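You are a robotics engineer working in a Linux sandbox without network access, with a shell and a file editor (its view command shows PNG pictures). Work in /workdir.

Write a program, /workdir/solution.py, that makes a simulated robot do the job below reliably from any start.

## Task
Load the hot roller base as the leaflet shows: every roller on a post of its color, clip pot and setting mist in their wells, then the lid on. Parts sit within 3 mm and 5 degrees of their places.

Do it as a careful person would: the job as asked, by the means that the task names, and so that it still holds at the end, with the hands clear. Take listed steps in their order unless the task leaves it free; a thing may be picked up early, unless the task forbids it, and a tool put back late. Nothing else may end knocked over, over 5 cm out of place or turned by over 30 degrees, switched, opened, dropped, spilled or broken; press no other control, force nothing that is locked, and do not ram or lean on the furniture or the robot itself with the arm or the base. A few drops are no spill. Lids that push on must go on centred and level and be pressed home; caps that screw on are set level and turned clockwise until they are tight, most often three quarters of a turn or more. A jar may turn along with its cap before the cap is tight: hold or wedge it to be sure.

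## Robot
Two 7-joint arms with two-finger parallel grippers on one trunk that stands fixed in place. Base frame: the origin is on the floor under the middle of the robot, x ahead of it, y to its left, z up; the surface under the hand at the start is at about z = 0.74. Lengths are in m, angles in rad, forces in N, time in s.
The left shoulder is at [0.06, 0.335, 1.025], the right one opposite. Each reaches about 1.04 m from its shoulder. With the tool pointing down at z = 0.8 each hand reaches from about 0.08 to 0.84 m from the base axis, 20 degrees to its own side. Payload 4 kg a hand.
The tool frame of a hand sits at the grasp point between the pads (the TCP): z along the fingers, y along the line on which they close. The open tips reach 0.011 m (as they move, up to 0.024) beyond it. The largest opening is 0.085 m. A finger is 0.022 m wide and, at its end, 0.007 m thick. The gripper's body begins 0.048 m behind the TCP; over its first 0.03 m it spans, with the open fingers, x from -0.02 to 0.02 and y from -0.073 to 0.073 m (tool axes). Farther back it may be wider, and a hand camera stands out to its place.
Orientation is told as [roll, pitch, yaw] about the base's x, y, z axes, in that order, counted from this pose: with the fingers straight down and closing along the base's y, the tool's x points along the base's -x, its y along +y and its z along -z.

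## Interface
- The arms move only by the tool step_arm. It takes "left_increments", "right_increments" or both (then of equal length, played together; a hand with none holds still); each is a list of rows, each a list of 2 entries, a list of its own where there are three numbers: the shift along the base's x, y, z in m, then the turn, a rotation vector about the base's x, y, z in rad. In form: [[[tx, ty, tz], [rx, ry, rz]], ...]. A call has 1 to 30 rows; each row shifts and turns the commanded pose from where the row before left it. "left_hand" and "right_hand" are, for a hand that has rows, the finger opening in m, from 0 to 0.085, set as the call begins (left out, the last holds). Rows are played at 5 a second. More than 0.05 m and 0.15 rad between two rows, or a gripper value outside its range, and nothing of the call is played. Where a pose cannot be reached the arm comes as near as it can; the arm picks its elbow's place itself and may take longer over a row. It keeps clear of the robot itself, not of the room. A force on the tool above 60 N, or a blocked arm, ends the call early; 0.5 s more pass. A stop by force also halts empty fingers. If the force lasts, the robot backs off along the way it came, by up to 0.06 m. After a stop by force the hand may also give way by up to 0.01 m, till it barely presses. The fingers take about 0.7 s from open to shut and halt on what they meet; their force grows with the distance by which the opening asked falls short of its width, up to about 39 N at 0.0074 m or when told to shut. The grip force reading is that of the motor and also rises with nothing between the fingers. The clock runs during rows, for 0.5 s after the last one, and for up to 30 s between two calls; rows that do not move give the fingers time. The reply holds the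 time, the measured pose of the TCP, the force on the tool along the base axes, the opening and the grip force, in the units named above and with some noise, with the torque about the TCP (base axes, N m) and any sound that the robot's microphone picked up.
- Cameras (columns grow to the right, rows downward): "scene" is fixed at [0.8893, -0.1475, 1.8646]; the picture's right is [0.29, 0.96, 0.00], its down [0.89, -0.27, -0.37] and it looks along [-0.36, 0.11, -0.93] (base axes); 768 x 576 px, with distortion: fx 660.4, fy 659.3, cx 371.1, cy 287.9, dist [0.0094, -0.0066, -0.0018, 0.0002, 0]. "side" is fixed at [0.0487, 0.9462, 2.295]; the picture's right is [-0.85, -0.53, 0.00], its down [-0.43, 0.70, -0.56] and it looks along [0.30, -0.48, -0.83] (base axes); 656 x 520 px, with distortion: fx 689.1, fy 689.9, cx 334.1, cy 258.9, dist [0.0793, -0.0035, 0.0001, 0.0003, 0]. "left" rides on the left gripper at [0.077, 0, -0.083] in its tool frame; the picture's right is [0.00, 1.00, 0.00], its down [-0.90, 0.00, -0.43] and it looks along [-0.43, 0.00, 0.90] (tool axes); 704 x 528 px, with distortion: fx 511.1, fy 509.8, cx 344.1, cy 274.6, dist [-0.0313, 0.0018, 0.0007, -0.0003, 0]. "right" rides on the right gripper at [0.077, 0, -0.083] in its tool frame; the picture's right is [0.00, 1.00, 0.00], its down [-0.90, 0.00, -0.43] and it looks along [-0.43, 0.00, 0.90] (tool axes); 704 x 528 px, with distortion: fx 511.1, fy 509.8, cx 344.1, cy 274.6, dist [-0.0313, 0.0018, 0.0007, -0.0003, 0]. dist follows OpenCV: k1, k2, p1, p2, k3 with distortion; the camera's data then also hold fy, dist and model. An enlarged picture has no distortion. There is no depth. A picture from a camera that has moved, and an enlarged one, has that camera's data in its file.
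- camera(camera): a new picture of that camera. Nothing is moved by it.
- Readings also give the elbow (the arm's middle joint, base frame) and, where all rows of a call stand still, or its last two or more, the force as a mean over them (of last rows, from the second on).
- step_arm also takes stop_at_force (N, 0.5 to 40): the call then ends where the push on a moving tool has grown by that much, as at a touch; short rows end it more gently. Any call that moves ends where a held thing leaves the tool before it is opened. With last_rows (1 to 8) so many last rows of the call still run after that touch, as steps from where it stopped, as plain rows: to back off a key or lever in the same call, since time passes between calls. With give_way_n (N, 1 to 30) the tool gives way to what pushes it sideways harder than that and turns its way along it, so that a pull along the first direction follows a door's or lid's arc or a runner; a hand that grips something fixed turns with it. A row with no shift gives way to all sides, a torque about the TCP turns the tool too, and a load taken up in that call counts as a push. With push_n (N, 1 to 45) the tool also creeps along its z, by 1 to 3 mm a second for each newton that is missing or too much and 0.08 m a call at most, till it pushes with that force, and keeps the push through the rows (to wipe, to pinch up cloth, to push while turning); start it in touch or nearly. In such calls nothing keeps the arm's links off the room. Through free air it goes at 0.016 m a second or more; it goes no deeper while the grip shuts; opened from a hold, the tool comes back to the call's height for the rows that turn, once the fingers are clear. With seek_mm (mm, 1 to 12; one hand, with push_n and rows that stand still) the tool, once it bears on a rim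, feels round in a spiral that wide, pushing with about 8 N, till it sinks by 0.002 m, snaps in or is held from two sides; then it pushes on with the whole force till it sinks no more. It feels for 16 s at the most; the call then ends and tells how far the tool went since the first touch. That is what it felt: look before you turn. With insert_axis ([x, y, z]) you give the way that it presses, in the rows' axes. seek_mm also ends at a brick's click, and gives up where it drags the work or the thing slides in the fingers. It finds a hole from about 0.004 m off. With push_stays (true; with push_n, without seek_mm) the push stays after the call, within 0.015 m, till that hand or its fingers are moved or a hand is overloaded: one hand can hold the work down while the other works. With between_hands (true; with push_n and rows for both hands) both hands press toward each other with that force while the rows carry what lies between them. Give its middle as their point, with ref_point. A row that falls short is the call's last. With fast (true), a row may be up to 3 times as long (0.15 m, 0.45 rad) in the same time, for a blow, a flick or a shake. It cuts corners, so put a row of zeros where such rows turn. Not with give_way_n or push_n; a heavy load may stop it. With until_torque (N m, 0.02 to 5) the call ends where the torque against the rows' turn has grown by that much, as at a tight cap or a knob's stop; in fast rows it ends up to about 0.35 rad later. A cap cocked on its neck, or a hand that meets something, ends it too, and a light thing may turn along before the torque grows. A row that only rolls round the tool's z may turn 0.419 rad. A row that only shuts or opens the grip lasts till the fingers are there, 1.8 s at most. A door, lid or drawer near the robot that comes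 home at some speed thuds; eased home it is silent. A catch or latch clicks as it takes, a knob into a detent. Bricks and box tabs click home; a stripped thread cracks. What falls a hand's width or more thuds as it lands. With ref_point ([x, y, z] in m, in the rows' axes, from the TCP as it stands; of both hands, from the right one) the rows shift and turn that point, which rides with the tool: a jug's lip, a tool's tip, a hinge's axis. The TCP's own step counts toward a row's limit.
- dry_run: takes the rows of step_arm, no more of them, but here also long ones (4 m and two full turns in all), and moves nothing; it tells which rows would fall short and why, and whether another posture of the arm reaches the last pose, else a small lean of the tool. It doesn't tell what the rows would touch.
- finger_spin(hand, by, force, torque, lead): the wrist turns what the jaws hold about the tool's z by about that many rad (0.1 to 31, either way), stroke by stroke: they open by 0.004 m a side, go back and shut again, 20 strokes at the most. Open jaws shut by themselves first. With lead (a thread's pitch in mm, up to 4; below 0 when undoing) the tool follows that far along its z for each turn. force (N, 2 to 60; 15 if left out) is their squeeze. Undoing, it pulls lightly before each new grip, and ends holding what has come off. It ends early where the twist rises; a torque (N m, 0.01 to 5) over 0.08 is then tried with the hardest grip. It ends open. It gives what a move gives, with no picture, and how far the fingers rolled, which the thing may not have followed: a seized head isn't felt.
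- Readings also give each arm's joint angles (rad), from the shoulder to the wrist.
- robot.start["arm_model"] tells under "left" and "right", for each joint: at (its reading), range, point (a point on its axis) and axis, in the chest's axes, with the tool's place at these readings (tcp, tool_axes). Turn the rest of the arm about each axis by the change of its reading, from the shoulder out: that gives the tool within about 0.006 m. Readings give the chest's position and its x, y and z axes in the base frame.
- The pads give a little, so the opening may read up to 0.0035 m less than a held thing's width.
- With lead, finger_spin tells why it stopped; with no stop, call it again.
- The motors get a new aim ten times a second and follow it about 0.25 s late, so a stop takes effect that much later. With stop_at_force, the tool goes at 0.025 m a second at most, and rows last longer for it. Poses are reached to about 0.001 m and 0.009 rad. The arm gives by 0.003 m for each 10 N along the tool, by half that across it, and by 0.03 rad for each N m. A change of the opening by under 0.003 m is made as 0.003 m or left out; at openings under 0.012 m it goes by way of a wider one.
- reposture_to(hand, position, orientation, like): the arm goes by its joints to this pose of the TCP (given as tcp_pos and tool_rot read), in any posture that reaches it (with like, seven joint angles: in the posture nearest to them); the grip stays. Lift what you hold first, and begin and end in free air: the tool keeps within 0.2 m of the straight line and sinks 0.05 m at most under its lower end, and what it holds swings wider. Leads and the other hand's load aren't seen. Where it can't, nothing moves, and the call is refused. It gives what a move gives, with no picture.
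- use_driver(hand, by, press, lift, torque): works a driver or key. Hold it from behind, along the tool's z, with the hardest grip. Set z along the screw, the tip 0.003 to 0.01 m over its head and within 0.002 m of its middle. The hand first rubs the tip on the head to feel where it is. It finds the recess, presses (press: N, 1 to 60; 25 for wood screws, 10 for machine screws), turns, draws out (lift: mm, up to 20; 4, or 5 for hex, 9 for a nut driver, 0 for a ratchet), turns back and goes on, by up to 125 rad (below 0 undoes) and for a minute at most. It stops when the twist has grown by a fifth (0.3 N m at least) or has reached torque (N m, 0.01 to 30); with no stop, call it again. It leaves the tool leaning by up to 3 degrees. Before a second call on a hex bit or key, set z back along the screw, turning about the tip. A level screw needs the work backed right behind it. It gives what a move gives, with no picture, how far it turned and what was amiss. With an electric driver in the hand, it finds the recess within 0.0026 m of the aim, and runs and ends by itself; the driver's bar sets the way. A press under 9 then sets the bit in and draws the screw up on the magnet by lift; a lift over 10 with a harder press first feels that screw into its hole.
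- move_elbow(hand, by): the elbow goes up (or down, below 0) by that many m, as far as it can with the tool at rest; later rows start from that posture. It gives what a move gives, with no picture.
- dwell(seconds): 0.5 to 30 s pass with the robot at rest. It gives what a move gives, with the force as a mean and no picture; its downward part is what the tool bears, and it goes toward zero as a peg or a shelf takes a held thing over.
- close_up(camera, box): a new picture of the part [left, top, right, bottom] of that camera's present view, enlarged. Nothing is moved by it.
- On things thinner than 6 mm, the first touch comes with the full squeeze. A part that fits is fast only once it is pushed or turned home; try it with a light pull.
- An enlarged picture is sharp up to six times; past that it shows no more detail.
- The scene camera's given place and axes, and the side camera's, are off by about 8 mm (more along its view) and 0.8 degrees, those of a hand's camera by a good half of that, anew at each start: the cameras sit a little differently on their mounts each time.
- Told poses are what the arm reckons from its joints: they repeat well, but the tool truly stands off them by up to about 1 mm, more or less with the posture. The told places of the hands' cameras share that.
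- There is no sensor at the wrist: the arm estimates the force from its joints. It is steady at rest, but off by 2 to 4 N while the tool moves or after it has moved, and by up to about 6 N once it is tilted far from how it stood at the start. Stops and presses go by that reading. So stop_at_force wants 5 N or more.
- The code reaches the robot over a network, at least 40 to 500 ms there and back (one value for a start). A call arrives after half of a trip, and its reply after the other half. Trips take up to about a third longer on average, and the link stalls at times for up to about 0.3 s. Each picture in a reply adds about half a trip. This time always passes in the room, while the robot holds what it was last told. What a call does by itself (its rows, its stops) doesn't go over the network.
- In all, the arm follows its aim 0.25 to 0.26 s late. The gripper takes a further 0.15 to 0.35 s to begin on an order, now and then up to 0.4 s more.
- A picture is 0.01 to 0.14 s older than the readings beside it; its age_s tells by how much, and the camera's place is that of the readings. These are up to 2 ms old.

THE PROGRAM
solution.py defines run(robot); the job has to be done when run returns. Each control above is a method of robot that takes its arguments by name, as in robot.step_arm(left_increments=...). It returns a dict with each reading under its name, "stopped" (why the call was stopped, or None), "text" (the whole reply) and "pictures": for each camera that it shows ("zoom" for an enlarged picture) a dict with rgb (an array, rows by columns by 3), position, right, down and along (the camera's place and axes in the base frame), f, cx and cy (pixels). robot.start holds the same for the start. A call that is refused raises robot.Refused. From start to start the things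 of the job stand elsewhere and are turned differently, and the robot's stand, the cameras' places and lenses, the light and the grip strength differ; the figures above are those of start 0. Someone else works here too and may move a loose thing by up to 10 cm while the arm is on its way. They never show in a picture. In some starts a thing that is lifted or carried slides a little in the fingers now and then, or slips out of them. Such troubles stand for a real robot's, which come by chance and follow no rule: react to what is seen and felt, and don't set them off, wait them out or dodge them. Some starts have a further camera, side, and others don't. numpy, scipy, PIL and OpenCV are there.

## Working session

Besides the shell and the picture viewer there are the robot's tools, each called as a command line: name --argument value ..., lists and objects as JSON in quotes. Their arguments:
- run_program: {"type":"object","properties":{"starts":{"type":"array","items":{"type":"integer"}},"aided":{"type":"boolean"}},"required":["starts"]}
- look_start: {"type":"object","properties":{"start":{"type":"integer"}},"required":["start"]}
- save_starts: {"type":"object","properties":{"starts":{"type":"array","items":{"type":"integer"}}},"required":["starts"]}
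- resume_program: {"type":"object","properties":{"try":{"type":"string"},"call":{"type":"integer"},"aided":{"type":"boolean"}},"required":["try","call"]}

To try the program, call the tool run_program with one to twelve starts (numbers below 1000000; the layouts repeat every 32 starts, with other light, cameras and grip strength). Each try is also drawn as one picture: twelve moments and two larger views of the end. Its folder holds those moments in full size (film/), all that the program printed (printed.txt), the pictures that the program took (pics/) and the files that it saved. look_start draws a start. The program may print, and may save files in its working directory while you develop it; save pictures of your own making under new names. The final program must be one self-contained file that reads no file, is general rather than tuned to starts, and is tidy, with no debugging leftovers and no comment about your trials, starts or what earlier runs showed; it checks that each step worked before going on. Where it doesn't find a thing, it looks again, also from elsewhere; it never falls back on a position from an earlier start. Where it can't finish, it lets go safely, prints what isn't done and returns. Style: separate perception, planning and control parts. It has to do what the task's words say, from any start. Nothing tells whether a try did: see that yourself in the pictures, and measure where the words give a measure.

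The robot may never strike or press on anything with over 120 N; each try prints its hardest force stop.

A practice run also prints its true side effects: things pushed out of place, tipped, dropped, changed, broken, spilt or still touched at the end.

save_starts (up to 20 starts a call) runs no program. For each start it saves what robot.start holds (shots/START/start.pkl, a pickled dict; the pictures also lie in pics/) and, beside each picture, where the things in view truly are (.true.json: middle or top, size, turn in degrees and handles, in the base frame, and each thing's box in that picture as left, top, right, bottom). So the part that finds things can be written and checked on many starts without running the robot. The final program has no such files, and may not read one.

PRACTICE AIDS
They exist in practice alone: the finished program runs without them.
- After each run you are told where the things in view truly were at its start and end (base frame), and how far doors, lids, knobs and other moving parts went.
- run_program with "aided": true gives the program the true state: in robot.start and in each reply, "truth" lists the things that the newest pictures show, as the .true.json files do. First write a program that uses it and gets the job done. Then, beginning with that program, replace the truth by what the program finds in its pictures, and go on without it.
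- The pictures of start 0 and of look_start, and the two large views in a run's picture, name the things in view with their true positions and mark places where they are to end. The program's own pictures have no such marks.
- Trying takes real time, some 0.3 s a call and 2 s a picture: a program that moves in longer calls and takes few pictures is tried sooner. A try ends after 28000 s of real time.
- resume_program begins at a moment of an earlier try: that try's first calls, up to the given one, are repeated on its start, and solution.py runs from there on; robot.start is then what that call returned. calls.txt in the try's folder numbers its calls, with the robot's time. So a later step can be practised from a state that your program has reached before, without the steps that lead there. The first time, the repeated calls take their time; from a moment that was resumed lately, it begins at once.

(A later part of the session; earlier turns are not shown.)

```bash
cd /workdir && cat src/c_*.py
```

```text
# ======================================================================================
# Planning
# ======================================================================================

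UPPER_ARM, FOREARM, WRIST_BACK = 0.4208, 0.3143, 0.3095
WRIST_RANGE = (0.30, 0.712)                 # from the shoulder
WRIST_AHEAD, WRIST_ACROSS = 0.11, 0.62      # of the shoulder
WRIST_ENDS = np.array([2.85, 1.97, 2.9])
HEADING_RANGE = deg(115)
TILT_RANGE = deg([-35, 78])
PLUMB_TILT = deg(25)        # the hand's camera then looks straight down
ROW_SHIFT, ROW_TURN = 0.04, 0.13
ROOM_TO_TAKE, ROOM_TO_LEAVE = 0.013, 0.008
AMPLE_CLEARANCE = 0.007
TALLEST = DECK_HEIGHT + LARGE.height
HEADROOM = 0.022
SWING_HEIGHT = 0.26         # over the table, for moves by the joints, whose way is only roughly known
APPROACH = 0.03


class Reach:
    """Which tool poses an arm can take, and how it gets from one to the next."""

    def __init__(self, shoulder):
        self.shoulder = shoulder
        self.side = np.sign(shoulder[1])

    def bearing(self, point):
        return np.arctan2(point[1] - self.shoulder[1], point[0] - self.shoulder[0])

    def headings(self, point, step=deg(5)):
        return self.bearing(point) + np.arange(-HEADING_RANGE, HEADING_RANGE + step / 2, step)

    def angles(self, tool):
        """Heading, tilt and roll, with the heading within half a turn of the arm's own direction."""
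        heading, tilt, roll = tool_angles(tool.R)
        return np.array([wrap(heading, self.bearing(tool.p)), tilt, roll])

    def twist(self, tool):
        return abs(self.angles(tool)[0] - self.bearing(tool.p))

    def wrist(self, tool):
        return tool.p - WRIST_BACK * tool.axis - self.shoulder

    def posture(self, tool):
        """The joint angles that take the tool to a pose with the elbow up and the wrist least twisted."""
        x, y, z = self.wrist(tool)
        square = x * x + y * y + z * z - UPPER_ARM ** 2 - FOREARM ** 2
        bend = np.arccos(np.clip(square / (2 * UPPER_ARM * FOREARM), -1, 1))
        slope = np.arctan2(np.hypot(x, y), z) - np.arctan2(np.sin(bend), UPPER_ARM / FOREARM + np.cos(bend))
        bearing = np.arctan2(y, x)
        hand = turn([0, -slope - bend, 0]) @ turn(-UP * bearing) @ tool.R * [-1, -1, 1]
        roll, spin = np.arctan2(hand[1, 2], hand[0, 2]), np.arctan2(hand[2, 1], -hand[2, 0])
        flex = np.arccos(np.clip(hand[2, 2], -1, 1))
        if abs(roll) + abs(spin) > np.pi:
            roll, flex, spin = wrap(roll + np.pi), -flex, wrap(spin + np.pi)
        return np.array([-self.side * bearing, slope, 0.0, bend, self.side * roll, flex, self.side * spin])

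    def allows(self, tool, lift=0.0):
        """Whether the arm reaches a pose, and the one this much higher, clear of the trunk and the other arm."""
        for pose in (tool, tool.shifted(UP * lift)):
            wrist = self.wrist(pose)
            if (not WRIST_RANGE[0] <= np.linalg.norm(wrist) <= WRIST_RANGE[1] or wrist[0] < WRIST_AHEAD
                    or self.side * wrist[1] < -WRIST_ACROSS or np.any(np.abs(self.posture(pose)[4:]) > WRIST_ENDS)):
                return False
        return True

    def strain(self, tool):
        """How near a pose takes the arm to its limits: 0 with every joint mid-way, 1 at a limit."""
        stretch = np.interp(np.linalg.norm(self.wrist(tool)), WRIST_RANGE, [-1, 1])
        return max(abs(stretch), *np.abs(self.posture(tool)[4:]) / WRIST_ENDS)

    def nearest(self, tool, slack=0.0):
        """The pose itself, or the nearest one at its height that the arm reaches."""
        wrist = self.wrist(tool)
        length = np.clip(np.linalg.norm(wrist), WRIST_RANGE[0] - slack, WRIST_RANGE[1] + slack)
        level = wrist * [1, 1, 0]
        return tool.shifted(unit(level) * np.sqrt(max(length ** 2 - wrist[2] ** 2, 0.01)) - level)

    def is_plain(self, tool):
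        """Whether a pose is one of those between which straight moves keep the joints off their ends."""
        return self.twist(tool) < HEADING_RANGE + 0.1 and deg(-2) < self.angles(tool)[1] < deg(48)

    def goes_straight(self, start, goal):
        return (self.is_plain(start) and self.is_plain(goal)
                and abs(self.angles(goal)[0] - self.angles(start)[0]) < deg(170))

    def path(self, start, goal, step=ROW_SHIFT):
        """Poses a row apart along the straight way to the goal, bent where that is out of reach."""
        angles = tool_angles(start.R)
        change = wrap(tool_angles(goal.R) - angles)
        count = int(max(1, np.ceil(np.linalg.norm(goal.p - start.p) / step),
                        np.ceil(np.linalg.norm(change) / ROW_TURN)))
        while True:
            poses = [self.nearest(Pose(start.p + share * (goal.p - start.p), tool_axes(*(angles + share * change))), 0.01)
                     for share in np.arange(1, count) / count] + [goal]
            if count > 200 or all(np.linalg.norm(a.p - b.p) < 0.048 and a.angle_to(b) < 0.145
                                  for a, b in zip([start] + poses, poses)):
                return poses
            count += 1 + count // 5


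# ---- looking --------------------------------------------------------------------------

def looking_at(target, distance, heading, tilt):
    axes = tool_axes(heading, tilt)
    return Pose(target - axes @ CAMERA_IN_TOOL.apply([0, 0, distance]), axes)


def plan_look(reach, target, distance, heading=None):
    """A pose from which the camera sees the target, from as straight above as the arm reaches."""
    heading = reach.bearing(target) if heading is None else heading
    poses = [looking_at(target, distance, heading, tilt) for tilt in deg([25, 32, 18, 39, 46])]
    return next((pose for pose in poses if reach.allows(pose)), reach.nearest(poses[-1]))


def plan_calibration(reach, target, count=5):
    """Poses that look at the target from directions as unlike as the arm reaches."""
    poses = [looking_at(target, 0.31, reach.bearing(target) + heading, tilt)
             for heading in deg([-60, -40, -20, 0, 20, 40, 60]) for tilt in deg([5, 15, 25, 35, 45, 55, 65])]
    poses = [pose for pose in poses if reach.allows(pose) and pose.p[2] > target[2] + 0.13]
    least_tilt = min(reach.angles(pose)[1] for pose in poses)
    poses = [pose for pose in poses if reach.angles(pose)[1] < least_tilt + deg(45)]
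    chosen = [min(poses, key=lambda pose: reach.angles(pose)[0] + 3 * reach.angles(pose)[1])]
    while len(chosen) < count:
        chosen.append(max(poses, key=lambda pose: min(pose.angle_to(other) for other in chosen)))
    return sorted(chosen, key=lambda pose: reach.angles(pose)[0])


def plan_views(reach, scene, target, distance, count=3):
    """Poses that look at the target from places as far apart as the arm reaches."""
    poses = [looking_at(target, distance + farther, reach.bearing(target) + heading, tilt)
             for heading in deg([0, -30, 30, -60, 60, -90, 90]) for tilt in deg([-8, 5, 25, 42, 57])
             for farther in (0, 0.04)]
    poses = [pose for pose in poses if reach.allows(pose) and pose.p[0] < scene.back
             and pose.p[2] > scene.table + TALLEST + HEADROOM + 0.03]
    if len(poses) < count:
        return []
    eyes = np.array([unit(pose.apply(CAMERA_IN_TOOL.p) - target) for pose in poses])
    apart = np.linalg.norm(eyes[:, None] - eyes, axis=-1)
    chosen = list(np.unravel_index(apart.argmax(), apart.shape))
    while len(chosen) < count:
        chosen.append(apart[chosen].min(0).argmax())
    return sorted((poses[index] for index in chosen), key=lambda pose: reach.angles(pose)[0])


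def plan_room_views(reach, table):
    """Poses that look back at the near side of the table."""
    return [reach.nearest(looking_at(np.array([0.41, reach.side * y, table]), 0.44, 0.0, deg(10))) for y in (0.36, 0.0)]


def search_places(reach, level):
    """Points that together cover the table as far as an arm sees it, its own side first."""
    return [np.array([x, reach.side * y, level]) for x, y in
            ((0.54, 0.36), (0.74, 0.33), (0.60, 0.10), (0.62, 0.58), (0.40, 0.15), (0.42, 0.55),
             (0.80, 0.10), (0.52, -0.10))]


def parking(reach, table):
    place = np.array([0.46, reach.side * 0.60, table + SWING_HEIGHT])
    return Pose(place, tool_axes(reach.bearing(place), PLUMB_TILT))


# ---- room for the hand ----------------------------------------------------------------

def box_points(low, high, spacing=0.009):
    axes = [np.linspace(a, b, 2 + int((b - a) / spacing)) for a, b in zip(low, high)]
    grid = np.stack(np.meshgrid(*axes), -1).reshape(-1, 3)
    return grid[np.any(np.isclose(grid, low) | np.isclose(grid, high), 1)]


PALM_POINTS = np.vstack([box_points((-0.02, -0.04, -0.075), (0.02, 0.04, -0.048)),
                         box_points((-0.056, -0.04, -0.125), (0.06, 0.04, -0.074), 0.014),
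                         box_points((0.06, -0.025, -0.125), (0.102, 0.025, -0.070), 0.014),
                         *(column(0.056, z, z - 0.02) for z in np.arange(-0.14, -0.35, -0.04))])


@lru_cache
def hand_points(opening):
    slabs = finger_slabs(opening)
    layers = np.vstack([np.linspace(a, b, 1 + int((a[3] - b[3]) / 0.006), endpoint=False)
                        for a, b in zip(slabs, slabs[1:])] + [slabs[-1:]])
    fingers = [[share * half, side * y, z] for half, inner, outer, z in layers
               for share in (-1, -0.35, 0.35, 1) for y in (inner, outer) for side in (1, -1)]
    return np.vstack([fingers, PALM_POINTS])


class Obstacles:
    """All that stands on the table, as upright columns and blocks."""

    def __init__(self, scene, without=None):
        columns = scene.base_columns()
        if isinstance(without, Slot):
            columns = columns[np.linalg.norm(columns[:, :2] - scene.base.apply(without.mouth)[:2], axis=1) > 0.01]
        self.columns = np.vstack([columns, scene.loose_columns(without), scene.clutter])
        self.blocks = [(scene.base, DECK_HALF), (scene.base.shifted(-UP * DECK_STEP), BASE_HALF)]
        if scene.lid is not None:
            self.blocks += [(scene.lid, HANDLE_HALF), (scene.lid.shifted(-UP * HANDLE_HEIGHT), LID_HALF)]
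        self.table = scene.table

    def clearance(self, points, enough=0.02):
        """How far these points stay from everything, when they come straight down."""
        points = points[points[:, 2] < self.table + TALLEST + enough]
        if len(points) == 0:
            return enough
        low, high = points.min(0) - 0.03 - enough, points.max(0) + 0.03 + enough
        columns = self.columns[np.all((self.columns[:, :2] > low[:2]) & (self.columns[:, :2] < high[:2]), 1)]
        aside = np.hypot(points[:, :1] - columns[:, 0], points[:, 1:2] - columns[:, 1]) - columns[:, 3]
        gaps = [np.maximum(aside, points[:, 2:] - columns[:, 2]).min(initial=enough)]
        for pose, half in self.blocks:
            local = pose.local(points)
            gaps.append(np.maximum((np.abs(local[:, :2]) - half).max(1), local[:, 2]).min())
        return min(gaps)


# ---- taking and placing round parts ---------------------------------------------------

@dataclass
class Plan:
    tool: Pose
    clearance: float
    merit: float
    width: float = None     # of what the fingers close on


def usual_hold(kind, tilt):
    """An upright part in the frame of a tool that holds it at this tilt."""
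    return Pose(-UP * kind.grip, tool_axes(0, tilt)).inverse()


def standing_tilt(hold):
    """The tool's tilt at which a held part is upright."""
    return np.arctan2(hold.axis[0], -hold.axis[2])


def upright_tool(hold, top, heading):
    """The tool pose that stands a held part upright with its top at this point."""
    axes = tool_axes(heading, standing_tilt(hold), -np.arcsin(hold.axis[1]))
    return Pose(top - axes @ hold.p, axes)


def carrying_height(table, kind):
    """Where the top of a carried part has to be for its foot to pass over everything."""
    return table + TALLEST + HEADROOM + kind.height


def plan_upright(reach, obstacles, kind, hold, top, room, avoid=()):
    """The best heading at which to take or leave an upright part; None if none is in reach."""
    points = hand_points(2 * kind.radius + room)
    lift = carrying_height(obstacles.table, kind) - top[2]
    plans = []
    for heading in reach.headings(top):
        tool = upright_tool(hold, top, heading)
        if reach.allows(tool, lift):
            clearance = obstacles.clearance(tool.apply(points))
            tried = sum(abs(wrap(heading - other)) < deg(30) for other in avoid)
            merit = min(clearance, AMPLE_CLEARANCE) - 0.0012 * abs(heading - reach.bearing(top)) - 0.004 * tried
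            plans.append(Plan(tool, clearance, merit))
    return max(plans, key=lambda plan: plan.merit, default=None)


def plan_fetch(reach, scene, thing, slot, avoid=()):
    """How to take an upright part so that it can also be put into the slot."""
    kind, plans = thing.kind, []
    around_thing, around_slot = Obstacles(scene, thing), Obstacles(scene, slot)
    for tilt in deg([25, 18, 32, 10, 38, 2, 44]):
        hold = usual_hold(kind, tilt)
        take = plan_upright(reach, around_thing, kind, hold, thing.pose.p, ROOM_TO_TAKE, avoid)
        leave = take and plan_upright(reach, around_slot, kind, hold, scene.base.apply(slot.seat), ROOM_TO_LEAVE)
        if leave:
            plans.append(Plan(take.tool, min(take.clearance, leave.clearance),
                              min(take.merit, leave.merit) - 0.005 * abs(tilt - PLUMB_TILT)))
            if plans[-1].clearance > 0.7 * AMPLE_CLEARANCE and not avoid:
                break
    return max(plans, key=lambda plan: plan.merit, default=None)


# ---- standing a fallen part up again --------------------------------------------------

def can_tilt(tilt):
    return TILT_RANGE[0] - 0.02 < tilt < TILT_RANGE[1]


def can_stand(hold):
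    """Whether the hand can stand a part up without taking a new grip."""
    return abs(hold.axis[1]) < 0.5 and can_tilt(standing_tilt(hold))


def way_out(tool):
    """The steepest way up that leaves a part midway between the open pads."""
    return unit(UP - tool.R[2, 1] * tool.R[:, 1])


def grasps_of(thing, floor):
    """Tool poses that close across a part or on its ends, each with the width and the length of contact."""
    kind, pose = thing.kind, thing.pose
    ways = [(closing, 2 * kind.radius, np.linspace(kind.cap + 0.01, kind.height - 0.012, 3))
            for closing in spokes(32) @ pose.R.T]
    ways += [(side * pose.axis, kind.height, [kind.height / 2]) for side in (1, -1)]
    core = pose.apply(-np.outer(np.arange(kind.cap + 0.002, kind.height - 0.001, 0.002), UP))
    for closing, width, depths in ways:
        if abs(closing[2]) > np.sin(deg(24)):
            continue
        tip, points = finger_reach(width), hand_points(width + 0.004)
        for tilt in deg(np.arange(-35, 66, 5)):
            axes = tool_axes(np.arctan2(closing[0], -closing[1]), tilt, -np.arcsin(closing[2]))
            lowest = (points @ axes[2]).min()
            for depth in depths:
                tool = Pose(pose.apply(-UP * depth) - (tip - 0.012) * axes[:, 2], axes)
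                tool = tool.shifted(way_out(tool) * max(floor + 0.002 - tool.p[2] - lowest, 0) / way_out(tool)[2])
                x, _, z = tool.local(core).T
                contact = 0.002 * np.sum((np.abs(x) < 0.011) & (z < tip - 0.003) & (z > tip - 0.035))
                if contact > 0.011 and tool.local(part_hull(kind, pose))[:, 2].min() > -0.044:
                    yield tool, width, contact


def set_down_poses(reach, load, spots):
    """Tool poses that put a load on one of the spots: upright if the grip allows it, else lying."""
    hold, upright = load.hold, can_stand(load.hold)
    if abs(hold.axis[1]) > 0.5:
        tilts, hand = [PLUMB_TILT, 0.0], hand_points(FULL_OPENING)
    else:
        tilts = [tilt for tilt in wrap(standing_tilt(hold) - deg([0] if upright else [90, -90])) if can_tilt(tilt)]
        hand = hand_points(2 * load.kind.radius + ROOM_TO_TAKE)
    for tilt, heading in product(tilts, deg(np.arange(0, 360, 12))):
        tool = upright_tool(hold, np.zeros(3), heading) if upright else Pose([0, 0, 0], tool_axes(heading, tilt))
        hull = load.hull(tool)
        drop = max(hull[:, 2].min() - tool.apply(hand)[:, 2].min(), 0)
        if drop <= (0 if upright else 0.012):
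            tool = tool.shifted([*-hull.mean(0)[:2], drop - hull[:, 2].min()])
            for placed in (tool.shifted(spot) for spot in spots):
                if reach.allows(placed, 0.16):
                    yield placed, np.vstack([placed.apply(hand), load.hull(placed)])


def next_grasps(kind, pose):
    """About how the hand takes a lying part in order to stand it up, should it turn a little meanwhile."""
    heading = np.arctan2(pose.axis[1], pose.axis[0])
    return [Pose(pose.apply(-UP * kind.height / 3) + UP * 0.01, tool_axes(heading + more, deg(-25)))
            for more in deg([0, -15, 15])]


def plan_set_down(reach, scene, load, spots):
    """How to put a part on one of the spots: upright, or else lying so that the next grip can stand it up."""
    obstacles, kind = Obstacles(scene), load.kind
    options = sorted(set_down_poses(reach, load, spots), key=lambda option: reach.strain(option[0]))
    plans = []
    for tool, points in options:
        if not can_stand(load.hold):
            grasps = next_grasps(kind, tool @ load.hold)
            if not all(reach.allows(grasp, 0.16) for grasp in grasps):
                continue
            points = np.vstack([points, grasps[0].apply(hand_points(2 * kind.radius + ROOM_TO_TAKE))])
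        clearance = obstacles.clearance(points)
        if clearance > 0.004 and scene.before_leaflet(points):
            plans.append(Plan(tool, clearance, clearance))
            if clearance > 0.015:
                break
    return max(plans, key=lambda plan: plan.merit, default=None)


def choose_spots(reaches, scene, kind, bare, count=20):
    """Of the bare spots, a spread of those that have room round them and from which a part can go on to the base."""
    obstacles, slot = Obstacles(scene), scene.next_slot(kind)
    rooms = [(obstacles.clearance(spot[None], 0.1), spot) for spot in bare
             if 0.39 < spot[0] < scene.back - 0.05 and abs(spot[1]) < 0.52]
    spread, spots = [], []
    for room, spot in sorted(rooms, key=lambda item: -item[0]):
        if room > 0.04 and len(spots) < count and all(np.linalg.norm(spot - other) > 0.04 for other in spread):
            spread.append(spot)
            standing = Thing(kind, Pose(spot + UP * kind.height))
            if slot is None or any(plan_fetch(reach, replace(scene, things=[]), standing, slot) for reach in reaches):
                spots.append(spot)
    return spots


def plan_rescue(reach, scene, thing, spots, avoid, least_clearance):
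    """How to take a fallen part so that it can be put down on one of the spots; None if there is no way."""
    obstacles, floor, plans = Obstacles(scene, thing), scene.floor(thing.middle), []
    rear = part_hull(thing.kind, thing.pose)[:, 0].max() + 0.01
    for tool, width, contact in grasps_of(thing, floor):
        points = tool.apply(hand_points(width + ROOM_TO_LEAVE))
        if not (reach.allows(tool, 0.16) and scene.before_leaflet(points, rear)):
            continue
        points[:, 2] = np.maximum(points[:, 2], floor + AMPLE_CLEARANCE)
        clearance = min(obstacles.clearance(points + way_out(tool) * back) for back in (0, APPROACH))
        hold = tool.inverse() @ thing.pose
        _, tilt, roll = tool_angles(tool.R)
        effort = abs(tilt) + 2 * abs(roll) + (abs(standing_tilt(hold)) * 1.2 if can_stand(hold) else 3.0)
        tried = sum(tool.angle_to(other) < deg(20) and np.linalg.norm(tool.p - other.p) < 0.012 for other in avoid)
        merit = min(clearance, AMPLE_CLEARANCE) + 0.1 * min(contact, 0.022) - 0.003 * effort - 0.005 * tried
        plans.append(Plan(tool, clearance, merit - 0.02 * hold.p @ hold.axis, width))
    failed = []
    for plan in sorted((plan for plan in plans if plan.clearance > least_clearance), key=lambda plan: -plan.merit):
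        load = Load(thing.kind, plan.tool.inverse() @ thing.pose, thing.pose)
        if not any(load.hold.axis @ axis > np.cos(deg(8)) for axis in failed):
            if plan_set_down(reach, scene.without(thing), load, spots):
                return plan
            failed.append(load.hold.axis)
    return None


# ---- the lid --------------------------------------------------------------------------

def lid_places(base):
    """The lid fits either way round."""
    return [base @ LID_ON_BASE @ Pose.level([0, 0, 0], yaw) for yaw in (0, np.pi)]


def lid_lift(table, lid):
    return table + TALLEST + HEADROOM + LID_HEIGHT - lid.p[2]


def lid_grip(quarter_turns, tilt):
    """A tool on the lid's handle, in the lid's frame, and the handle's width between its pads."""
    axes = tool_axes(quarter_turns * np.pi / 2, tilt)
    width = 2 * HANDLE_HALF[1 - quarter_turns % 2]
    tip = finger_reach(width)
    depth = tip * np.cos(tilt) + 0.011 * abs(np.sin(tilt))
    return Pose(-(tip - 0.008) * axes[:, 2] * [1, 1, 0] + UP * (depth - HANDLE_HEIGHT + 0.002), axes), width


def plan_lid_place(reach, scene, grip):
    """Of the lid's places, the one that this grip reaches best, or None."""
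    places = [place for place in lid_places(scene.base) if reach.twist(place @ grip) <= HEADING_RANGE
              and reach.allows(place @ grip, lid_lift(scene.table, place))]
    return min(places, key=lambda place: reach.twist(place @ grip), default=None)


def plan_lid(reach, scene):
    """A grip that reaches the lid both where it is and on the base, with its width, or None."""
    options = []
    for quarter_turns in range(4):
        for tilt in deg(np.arange(-15, 50, 5)):
            grip, width = lid_grip(quarter_turns, tilt)
            tool = scene.lid @ grip
            if (reach.twist(tool) <= HEADING_RANGE and reach.allows(tool, lid_lift(scene.table, scene.lid))
                    and plan_lid_place(reach, scene, grip)):
                cost = abs(tilt - deg(20)) + 0.6 * (quarter_turns % 2) + 0.1 * reach.twist(tool)
                options.append((cost, grip, width))
    return min(options, key=lambda option: option[0])[1:] if options else None


def lid_is_home(base, lid):
    local = (base @ LID_ON_BASE).inverse() @ lid
    return (np.linalg.norm(local.p[:2]) < 0.0027 and local.p[2] < 0.003
            and abs(wrap(local.yaw, 0, np.pi)) < deg(2) and local.lean < deg(1.5))
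```

```bash
cd /workdir && cat src/d_*.py
```

```text
# ======================================================================================
# Control
# ======================================================================================

TOOL_AT_ZERO = np.diag([-1.0, 1.0, -1.0])
SHOULDER_ON_CHEST = {"left": [0.06, 0.335, 0.0], "right": [0.06, -0.335, 0.0]}
STILL_ROW = [[0.0, 0.0, 0.0], [0.0, 0.0, 0.0]]
ROWS_PER_CALL = 30
SQUEEZE = 0.007
ARM_GIVE = 0.0003


class Setback(Exception):
    """A step went wrong in a way that another try may mend."""


class OutOfReach(Setback):
    """The arm came to rest short of a pose."""


class Stuck(Exception):
    """The job cannot go on."""


class Arm:
    """One arm with its gripper and its camera."""

    def __init__(self, robot, side):
        self.robot, self.side = robot, side
        chest = Pose(robot.start["chest position"], np.array(robot.start["chest axes"]).T)
        self.reach = Reach(chest.apply(SHOULDER_ON_CHEST[side]))
        self.mount, self.gains = np.zeros(6), np.ones(3, np.float32)
        self.trim = Pose([0, 0, 0])     # from the tool as read to the tool as the pictures place it
        self.gripped = None             # width of what the fingers hold
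        self._read(robot.start)

    def _read(self, reply):
        def reading(name):
            return np.array(reply[f"{self.side}_{name}"], float)

        axes = Rotation.from_euler("xyz", reading("tool_rot")).as_matrix() @ TOOL_AT_ZERO
        self.as_read = Pose(reading("tcp_pos"), axes)
        self.pose = self.as_read @ self.trim
        self.force, self.gap = reading("force"), float(reading("finger_gap"))
        self.joints = reading("joint angles")

    @property
    def wound_up(self):
        """Whether the arm has wandered so far from its best posture that a joint may come to its end."""
        return (abs(self.joints[2]) > 1.5
                or self.reach.is_plain(self.pose) and (abs(self.joints[4]) > 2.2 or abs(self.joints[6]) > 2.8))

    def _play(self, poses, rest=1, opening=None, force=None):
        """Go through poses a row apart and rest. Returns why the robot stopped early, if it did."""
        rows = [[(b.p - a.p).tolist(), Rotation.from_matrix(b.R @ a.R.T).as_rotvec().tolist()]
                for a, b in zip([self.pose] + poses, poses)] + [STILL_ROW] * rest
        options = {} if force is None else {"stop_at_force": force}
        if opening is not None:
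            options[f"{self.side}_hand"] = float(np.clip(opening, 0, FULL_OPENING))
        for first in range(0, len(rows), ROWS_PER_CALL):
            try:
                reply = self.robot.step_arm(**{f"{self.side}_increments": rows[first:first + ROWS_PER_CALL]}, **options)
            except self.robot.Refused as refusal:
                raise Setback(f"a move was refused: {refusal}") from None
            self._read(reply)
            self._check_grip(reply["stopped"] or "")
            if reply["stopped"]:
                return reply["stopped"]
        return None

    def _check_grip(self, stopped):
        if self.gripped is not None and ("left the tool" in stopped or self.gap < self.gripped - 0.0045):
            self.gripped = None
            raise Setback("it slipped out of the fingers")

    def _check_arrival(self, goal, stopped):
        if stopped:
            raise Setback(f"the {self.side} arm was stopped: {stopped}")
        if np.linalg.norm(self.pose.p - goal.p) > 0.012 or self.pose.angle_to(goal) > 0.08:
            raise OutOfReach(f"the {self.side} arm fell short of a pose")

    def move(self, goal, opening=None, step=ROW_SHIFT):
        """Go straight to a pose through free air."""
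        self._check_arrival(goal, self._play(self.reach.path(self.pose, goal, step), opening=opening))

    def swing_to(self, goal):
        """Go by the joints to a pose high in free air, if need be by way of a plain one, and arrive with the elbow up."""
        middle = (self.pose.p + goal.p) / 2
        plain = self.reach.nearest(Pose(middle, tool_axes(self.reach.bearing(middle), PLUMB_TILT)))
        if not (self._reposture(goal) or self._reposture(plain) and self._reposture(goal)):
            self.move(goal)

    def _reposture(self, goal):
        """Returns whether the robot found a way."""
        try:
            reply = self.robot.reposture_to(
                hand=self.side, position=goal.p.tolist(), like=self.reach.posture(goal).tolist(),
                orientation=Rotation.from_matrix(goal.R @ TOOL_AT_ZERO).as_euler("xyz").tolist())
        except self.robot.Refused:
            return False
        self._read(reply)
        self._check_grip(reply["stopped"] or "")
        self._check_arrival(goal, reply["stopped"])
        return True

    def settle(self, goal, shift=0.0005, angle=0.007):
        """Go to a pose and trim what is left of the error."""
        for _ in range(3):
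            self.move(goal, step=0.02)
            if np.linalg.norm(self.pose.p - goal.p) < shift and self.pose.angle_to(goal) < angle:
                return

    def rise(self, height, step=ROW_SHIFT):
        if self.pose.p[2] < height - 0.003:
            self.move(self.reach.nearest(self.pose.at_height(height), 0.01), step=step)

    def travel(self, goal, height, opening=None):
        """Go up to this height, across, and down to the goal."""
        self.rise(height)
        above = self.reach.nearest(goal.at_height(max(height, goal.p[2])), 0.01)
        self.move(above, opening)
        if np.linalg.norm(above.p - goal.p) > 0.001:
            self.move(goal, step=0.025)

    def feel_to(self, goal, force):
        """Go slowly toward a pose until something pushes back. Returns whether it did."""
        touched = self._play(self.reach.path(self.pose, goal, 0.005), rest=0, force=force) is not None
        if not touched:
            self._check_arrival(goal, None)
        return touched

    def ease_off(self):
        """Take the push off what the hand has been pressed onto."""
        self._play([self.pose.shifted(UP * (0.0008 + ARM_GIVE * np.clip(self.force[2], 0, 15)))])

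    def grip(self, width):
        """Shut the fingers on a thing of this width."""
        self._play([], rest=5, opening=width - SQUEEZE)
        if not -0.004 < self.gap - width < 0.003:
            self.release(width + ROOM_TO_TAKE)
            raise Setback("the fingers did not close on it")
        self.gripped = width

    def release(self, opening):
        self.gripped = None
        for _ in range(3):
            self._play([], rest=4, opening=opening)
            if self.gap > min(opening, FULL_OPENING) - 0.003:
                return

    def look(self):
        view = self.view_of(self.robot.camera(camera=self.side)["pictures"][self.side])
        self.trim, self.pose = self.as_read.inverse() @ view.tool, view.tool
        return view

    def view_of(self, picture):
        return View(picture, self.mount, self.gains, self.gap)
```

```bash
cd /workdir && sed -n 1,330p src/e_*.py
```

```text
# ======================================================================================
# The job
# ======================================================================================

TRIES = 8
TOUCH_FORCE = 8.0
SEATING_FORCE = 14.0
HOVER = 0.06
STAND_OFF = 0.05
OVERVIEW = 0.40
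FIT_FAILURES = (ValueError, IndexError, cv2.error)     # what a fit or a plan raises when it has nothing to go on


class Job:
    def __init__(self, robot):
        self.arms = [Arm(robot, side) for side in ("left", "right")]
        self.arm = None         # the one that is at work; the other is parked
        self.scene = Scene()
        self.load = None        # what that arm carries
        self.mishap = None      # where a part was lost, or would not go in
        self.tried = []         # tool poses at which a fallen part was not got hold of
        self.misses = 0         # how often a part has missed its slot
        self.lid_is_on = False

    def run(self):
        self.prepare()
        for _ in range(3):
            for kind in KINDS:
                while self.scene.open_slots(kind):
                    self.persist(f"the {kind.name}", self.put_in, kind)
            self.persist("the check of the load", self.inspect_base)
            if len(self.scene.filled) == len(SLOTS):
                self.persist("the lid", self.put_lid_on)
                return
        raise Stuck("the parts do not stay in the base")

    def persist(self, name, step, *arguments):
        """Do a step, starting it afresh after each setback."""
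        for _ in range(TRIES):
            try:
                return step(*arguments)
            except (Setback, *FIT_FAILURES) as setback:
                print(f"{name}: {setback}; trying again")
                self.free_hand()
        raise Stuck(f"{name} did not work out")

    def left_to_do(self):
        counts = [(len(self.scene.open_slots(kind)), kind.name) for kind in KINDS]
        return [f"{count} x {name}" for count, name in counts if count] + ([] if self.lid_is_on else ["lid"])

    # ---- getting about ----------------------------------------------------------------

    def clear_height(self, *goals):
        """A height of the tool at which it, and what it carries, passes over everything."""
        hanging = [0.03]
        if self.arm.gripped:
            hanging += [tool.p[2] - self.load.hull(tool)[:, 2].min() for tool in (self.arm.pose, *goals)]
        return self.scene.table + TALLEST + HEADROOM + max(hanging)

    def go(self, goal, opening=None):
        """Take the tool to a pose by way of free air: straight where that is safe for the joints."""
        arm = self.arm
        near = np.linalg.norm(goal.p - arm.pose.p) < 0.15 and goal.angle_to(arm.pose) < deg(12)
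        holds_lid = self.load and self.load.kind is None
        if holds_lid or not arm.wound_up and (near or arm.reach.goes_straight(arm.pose, goal)):
            with suppress(OutOfReach):
                arm.travel(goal, self.clear_height(goal), opening)
                if not arm.wound_up or holds_lid or goal.p[2] > self.scene.table + SWING_HEIGHT:
                    return
        self.swing(goal)
        arm.travel(goal, self.clear_height(goal), opening)

    def swing(self, goal):
        """Go up, and by the joints to above the goal."""
        height = self.scene.table + SWING_HEIGHT
        with suppress(OutOfReach):
            self.arm.rise(self.clear_height())
            self.arm.rise(height)
        self.arm.swing_to(self.arm.reach.nearest(goal.at_height(max(height, goal.p[2]))))

    def park(self):
        self.swing(parking(self.arm.reach, self.scene.table))

    def use(self, arm):
        if self.arm is not arm:
            self.park()
        self.arm = arm

    def both_arms(self):
        """The arm that is at work, then the other."""
        return sorted(self.arms, key=lambda arm: arm is not self.arm)

    def look(self):
        view = self.arm.look()
        if self.arm.gripped:
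            kind, pose = self.load.kind, view.tool @ self.load.hold
            view.hide(handle_hull(pose, 0.002) if kind is None else part_hull(kind, pose, 0.001))
        return view

    def look_from(self, pose):
        with suppress(OutOfReach):
            self.go(pose, None if self.load else FULL_OPENING)
        return self.look()

    def look_at(self, target, distance=OVERVIEW, heading=None):
        return self.look_from(plan_look(self.arm.reach, target, distance, heading))

    def look_round(self, target, distance):
        """Views of the target from several sides; none if no arm gets round it."""
        for arm in self.both_arms():
            poses = plan_views(arm.reach, self.scene, target, distance)
            if poses:
                self.use(arm)
                return [self.look_from(pose) for pose in poses]
        return []

    def close_on(self, kind, pose, width):
        """Grip what stands between the fingers, and lift it clear."""
        self.arm.grip(width)
        self.load = Load(kind, self.arm.pose.inverse() @ pose, pose)
        self.arm.rise(self.clear_height(), step=0.025)

    def put_down(self, tool):
        """Lower the load until it rests, about at this pose of the tool, and let go of it."""
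        self.go(tool.shifted(UP * 0.02))
        self.arm.feel_to(tool.shifted(-UP * 0.008), TOUCH_FORCE)
        self.let_go()

    def let_go(self):
        self.arm.ease_off()
        self.arm.release(self.arm.gripped + ROOM_TO_LEAVE)
        self.load = None

    def free_hand(self):
        """Put back what the hand still holds, and lift the hand clear."""
        arm, load = self.arm, self.load
        if load and load.kind:
            self.mishap = arm.pose.p
        try:
            if arm.gripped:
                self.put_down(load.origin @ load.hold.inverse())
                if load.kind:
                    self.scene.things.append(Thing(load.kind, load.origin))
        except Setback as setback:
            print(f"putting it back: {setback}")
        try:
            if self.load:
                self.load = None
                arm.release(arm.gap + SQUEEZE + ROOM_TO_LEAVE)
            arm.rise(self.clear_height())
        except Setback as setback:
            print(f"lifting the hand: {setback}")

    # ---- finding things ---------------------------------------------------------------

    def prepare(self):
        """Clear the view, set up both cameras on the base, and find the lid and the loose parts."""
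        scene = self.scene
        for self.arm in self.arms:
            self.persist("parking", self.park)
        self.persist("setting up the right camera", self.calibrate, self.arms[1])
        with suppress(Setback):
            self.search_lid()
        self.persist("setting up the left camera", self.calibrate, self.arms[0])
        self.persist("the survey", self.survey)
        laid_out = [*scene.base.apply(block(BASE_HALF, 0, 0)), *(thing.pose.p for thing in scene.things)]
        scene.back = max(point[0] for point in laid_out)

    def search_base(self, free_tilt=False):
        """Find the base, wherever it stands, and measure it from above."""
        scene = self.scene
        level = scene.table + DECK_HEIGHT
        places = sorted(search_places(self.arm.reach, level), key=lambda place: abs(place[1]) + abs(place[0] - 0.6))
        for place in ([] if scene.base is None else [scene.base.p]) + places:
            for _ in range(3):
                view = self.look_at(place)
                if free_tilt:
                    self.arm.gains = white_balance([view.picture])
                    view = self.arm.view_of(view.picture)
                fit = find_base(view, scene, free_tilt)
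                if fit is None:
                    break
                if np.linalg.norm((fit.pose.p - place)[:2]) < 0.07:
                    scene.base = Pose.level([*fit.pose.p[:2], level], fit.pose.yaw)
                    return
                place = fit.pose.at_height(level).p
        raise Setback("the base is not to be seen")

    def calibrate(self, arm):
        """Learn how the camera really sits on the hand, from the base seen from several sides."""
        self.use(arm)
        scene, arm.mount = self.scene, np.zeros(6)
        self.search_base(free_tilt=True)
        views = [self.look_from(pose) for pose in plan_calibration(arm.reach, scene.base.p)]
        arm.gains = white_balance([view.picture for view in views])
        views = [arm.view_of(view.picture) for view in views]
        found = [(view, find_base(view, scene, free_tilt=True)) for view in views]
        found = [(view, fit.pose) for view, fit in found if fit and fit.hits.sum() > 150]
        if len(found) < 3:
            raise Setback("too few views show the base")
        mount, base, error = solve_mount(*zip(*found))
        if error > 1.5:
            raise Setback("the views of the base disagree")
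        arm.mount, scene.base = mount, base

    def take_note(self, view):
        note_things(self.scene, view)
        self.scene.clutter = np.vstack([self.scene.clutter, find_clutter(view, self.scene.table)])

    def sweep(self, *first):
        """Look over the table, place by place, noting what stands there. Yields each view."""
        scene = self.scene
        for arm in self.both_arms():
            for place in [*first, *search_places(arm.reach, scene.table + LARGE.height)]:
                self.use(arm)
                view = self.look_at(place)
                self.take_note(view)
                yield view
            first = ()

    def survey(self):
        for _ in self.sweep():
            if not any(map(self.scene.missing, KINDS)):
                return

    def search_parts(self, near, enough):
        """Look for the parts that are missing, standing or fallen, until enough have been found."""
        scene, examined = self.scene, []
        for view in self.sweep(near):
            for kind in filter(scene.missing, KINDS):
                places = [place for place in find_patches(view, scene, kind)
                          if not any(kind is other and np.linalg.norm(place - seen) < 0.03 for other, seen in examined)]
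                for place in sorted(places, key=lambda place: np.linalg.norm(place - near))[:3]:
                    if scene.missing(kind) and not enough():
                        examined.append((kind, place))
                        self.examine(self.look_round(place, 0.29), kind, place)
            if enough():
                return

    def examine(self, views, kind, place):
        """Add the part that the views show near a place to the scene, if there is one."""
        for view in views:
            note_things(self.scene, view)
        thing = locate_part(views, self.scene, kind, place) if views else None
        if thing:
            self.scene.things.append(thing)

    def follow_base(self, view):
        """Update the base from a view. Returns whether it stands about where it was."""
        fit = track_base(view, self.scene, self.scene.base, 0.003)
        if fit.support() < 0.5 or fit.hits.sum() < 30:
            return False
        self.scene.base = fit.pose
        return True

    def inspect_base(self):
        """See from several sides which slots are filled, and whether anything lies between them."""
        scene = self.scene
        views = self.look_round(scene.base.p + UP * POST_HEIGHT, 0.31)
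        if not any([self.follow_base(view) for view in views]):
            self.search_base()
            raise Setback("the base has been moved")
        for slot in SLOTS:
            votes = [slot_is_filled(view, scene.base, slot) for view in views]
            if votes.count(True) > votes.count(False):
                scene.filled.add(slot)
            elif votes.count(False) > votes.count(True):
                scene.filled.discard(slot)
        scene.things += find_on_deck(views, scene)
        for kind, view in product(KINDS, views):
            for place in find_patches(view, scene, kind)[:3]:
                if scene.on_base(place):
                    self.examine(views, kind, place)

    # ---- parts that have fallen -------------------------------------------------------

    def put_in_order(self, kind):
        """After a mishap find every part and stand it up; see to it that one of this kind is at hand."""
        scene, searches = self.scene, 0
        for _ in range(16):
            if self.mishap is not None:
                near = np.array([*self.mishap[:2], scene.table + LARGE.radius])
                if scene.on_base(near, 0.08):
                    self.inspect_base()
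                if any(map(scene.missing, KINDS)):
                    self.search_parts(near, lambda: not any(map(scene.missing, KINDS)))
                self.mishap = None
            elif scene.strays():
                self.rescue(max(scene.strays(), key=lambda thing: thing.middle[2]))
            elif scene.open_slots(kind) and not scene.loose(kind):
                self.search_parts(scene.base.p, lambda: scene.loose(kind))
                if not scene.loose(kind):
                    searches += 1
                    if searches == 3:
                        raise Stuck(f"a {kind.name} is not to be found")
                    self.mishap = scene.base.p
            else:
                return
        raise Setback("the fallen parts will not stand")

    def rescue(self, thing):
        """Pick up an awkward part and put it down on a bare spot, upright if this grip allows it."""
        scene = self.scene
        self.mishap = thing.middle
        try:
            arm, thing, plan, spots = self.choose_rescue(thing, self.look_for_room())
            self.use(arm)
            self.tried.append(plan.tool)
            self.reach_for_fallen(thing, plan)
        finally:
            scene.things = scene.without(thing).things
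        self.close_on(thing.kind, thing.pose, plan.width)
        plan = plan_set_down(arm.reach, scene, self.load, spots)
        if plan is None:
            raise Setback("there is no room to put a fallen part down")
        self.mishap = self.load.hull(plan.tool).mean(0)
        self.put_down(plan.tool)
        self.tried.clear()
        arm.rise(self.clear_height(), step=0.02)

    def look_for_room(self):
        """Bare spots along the near side of the table."""
        scene, bare = self.scene, []
        for pose in plan_room_views(self.arm.reach, scene.table):
            view = self.look_from(pose)
            self.take_note(view)
            bare += list(find_bare_spots(view, scene.table + TRAY_FLOOR))
        return bare
```

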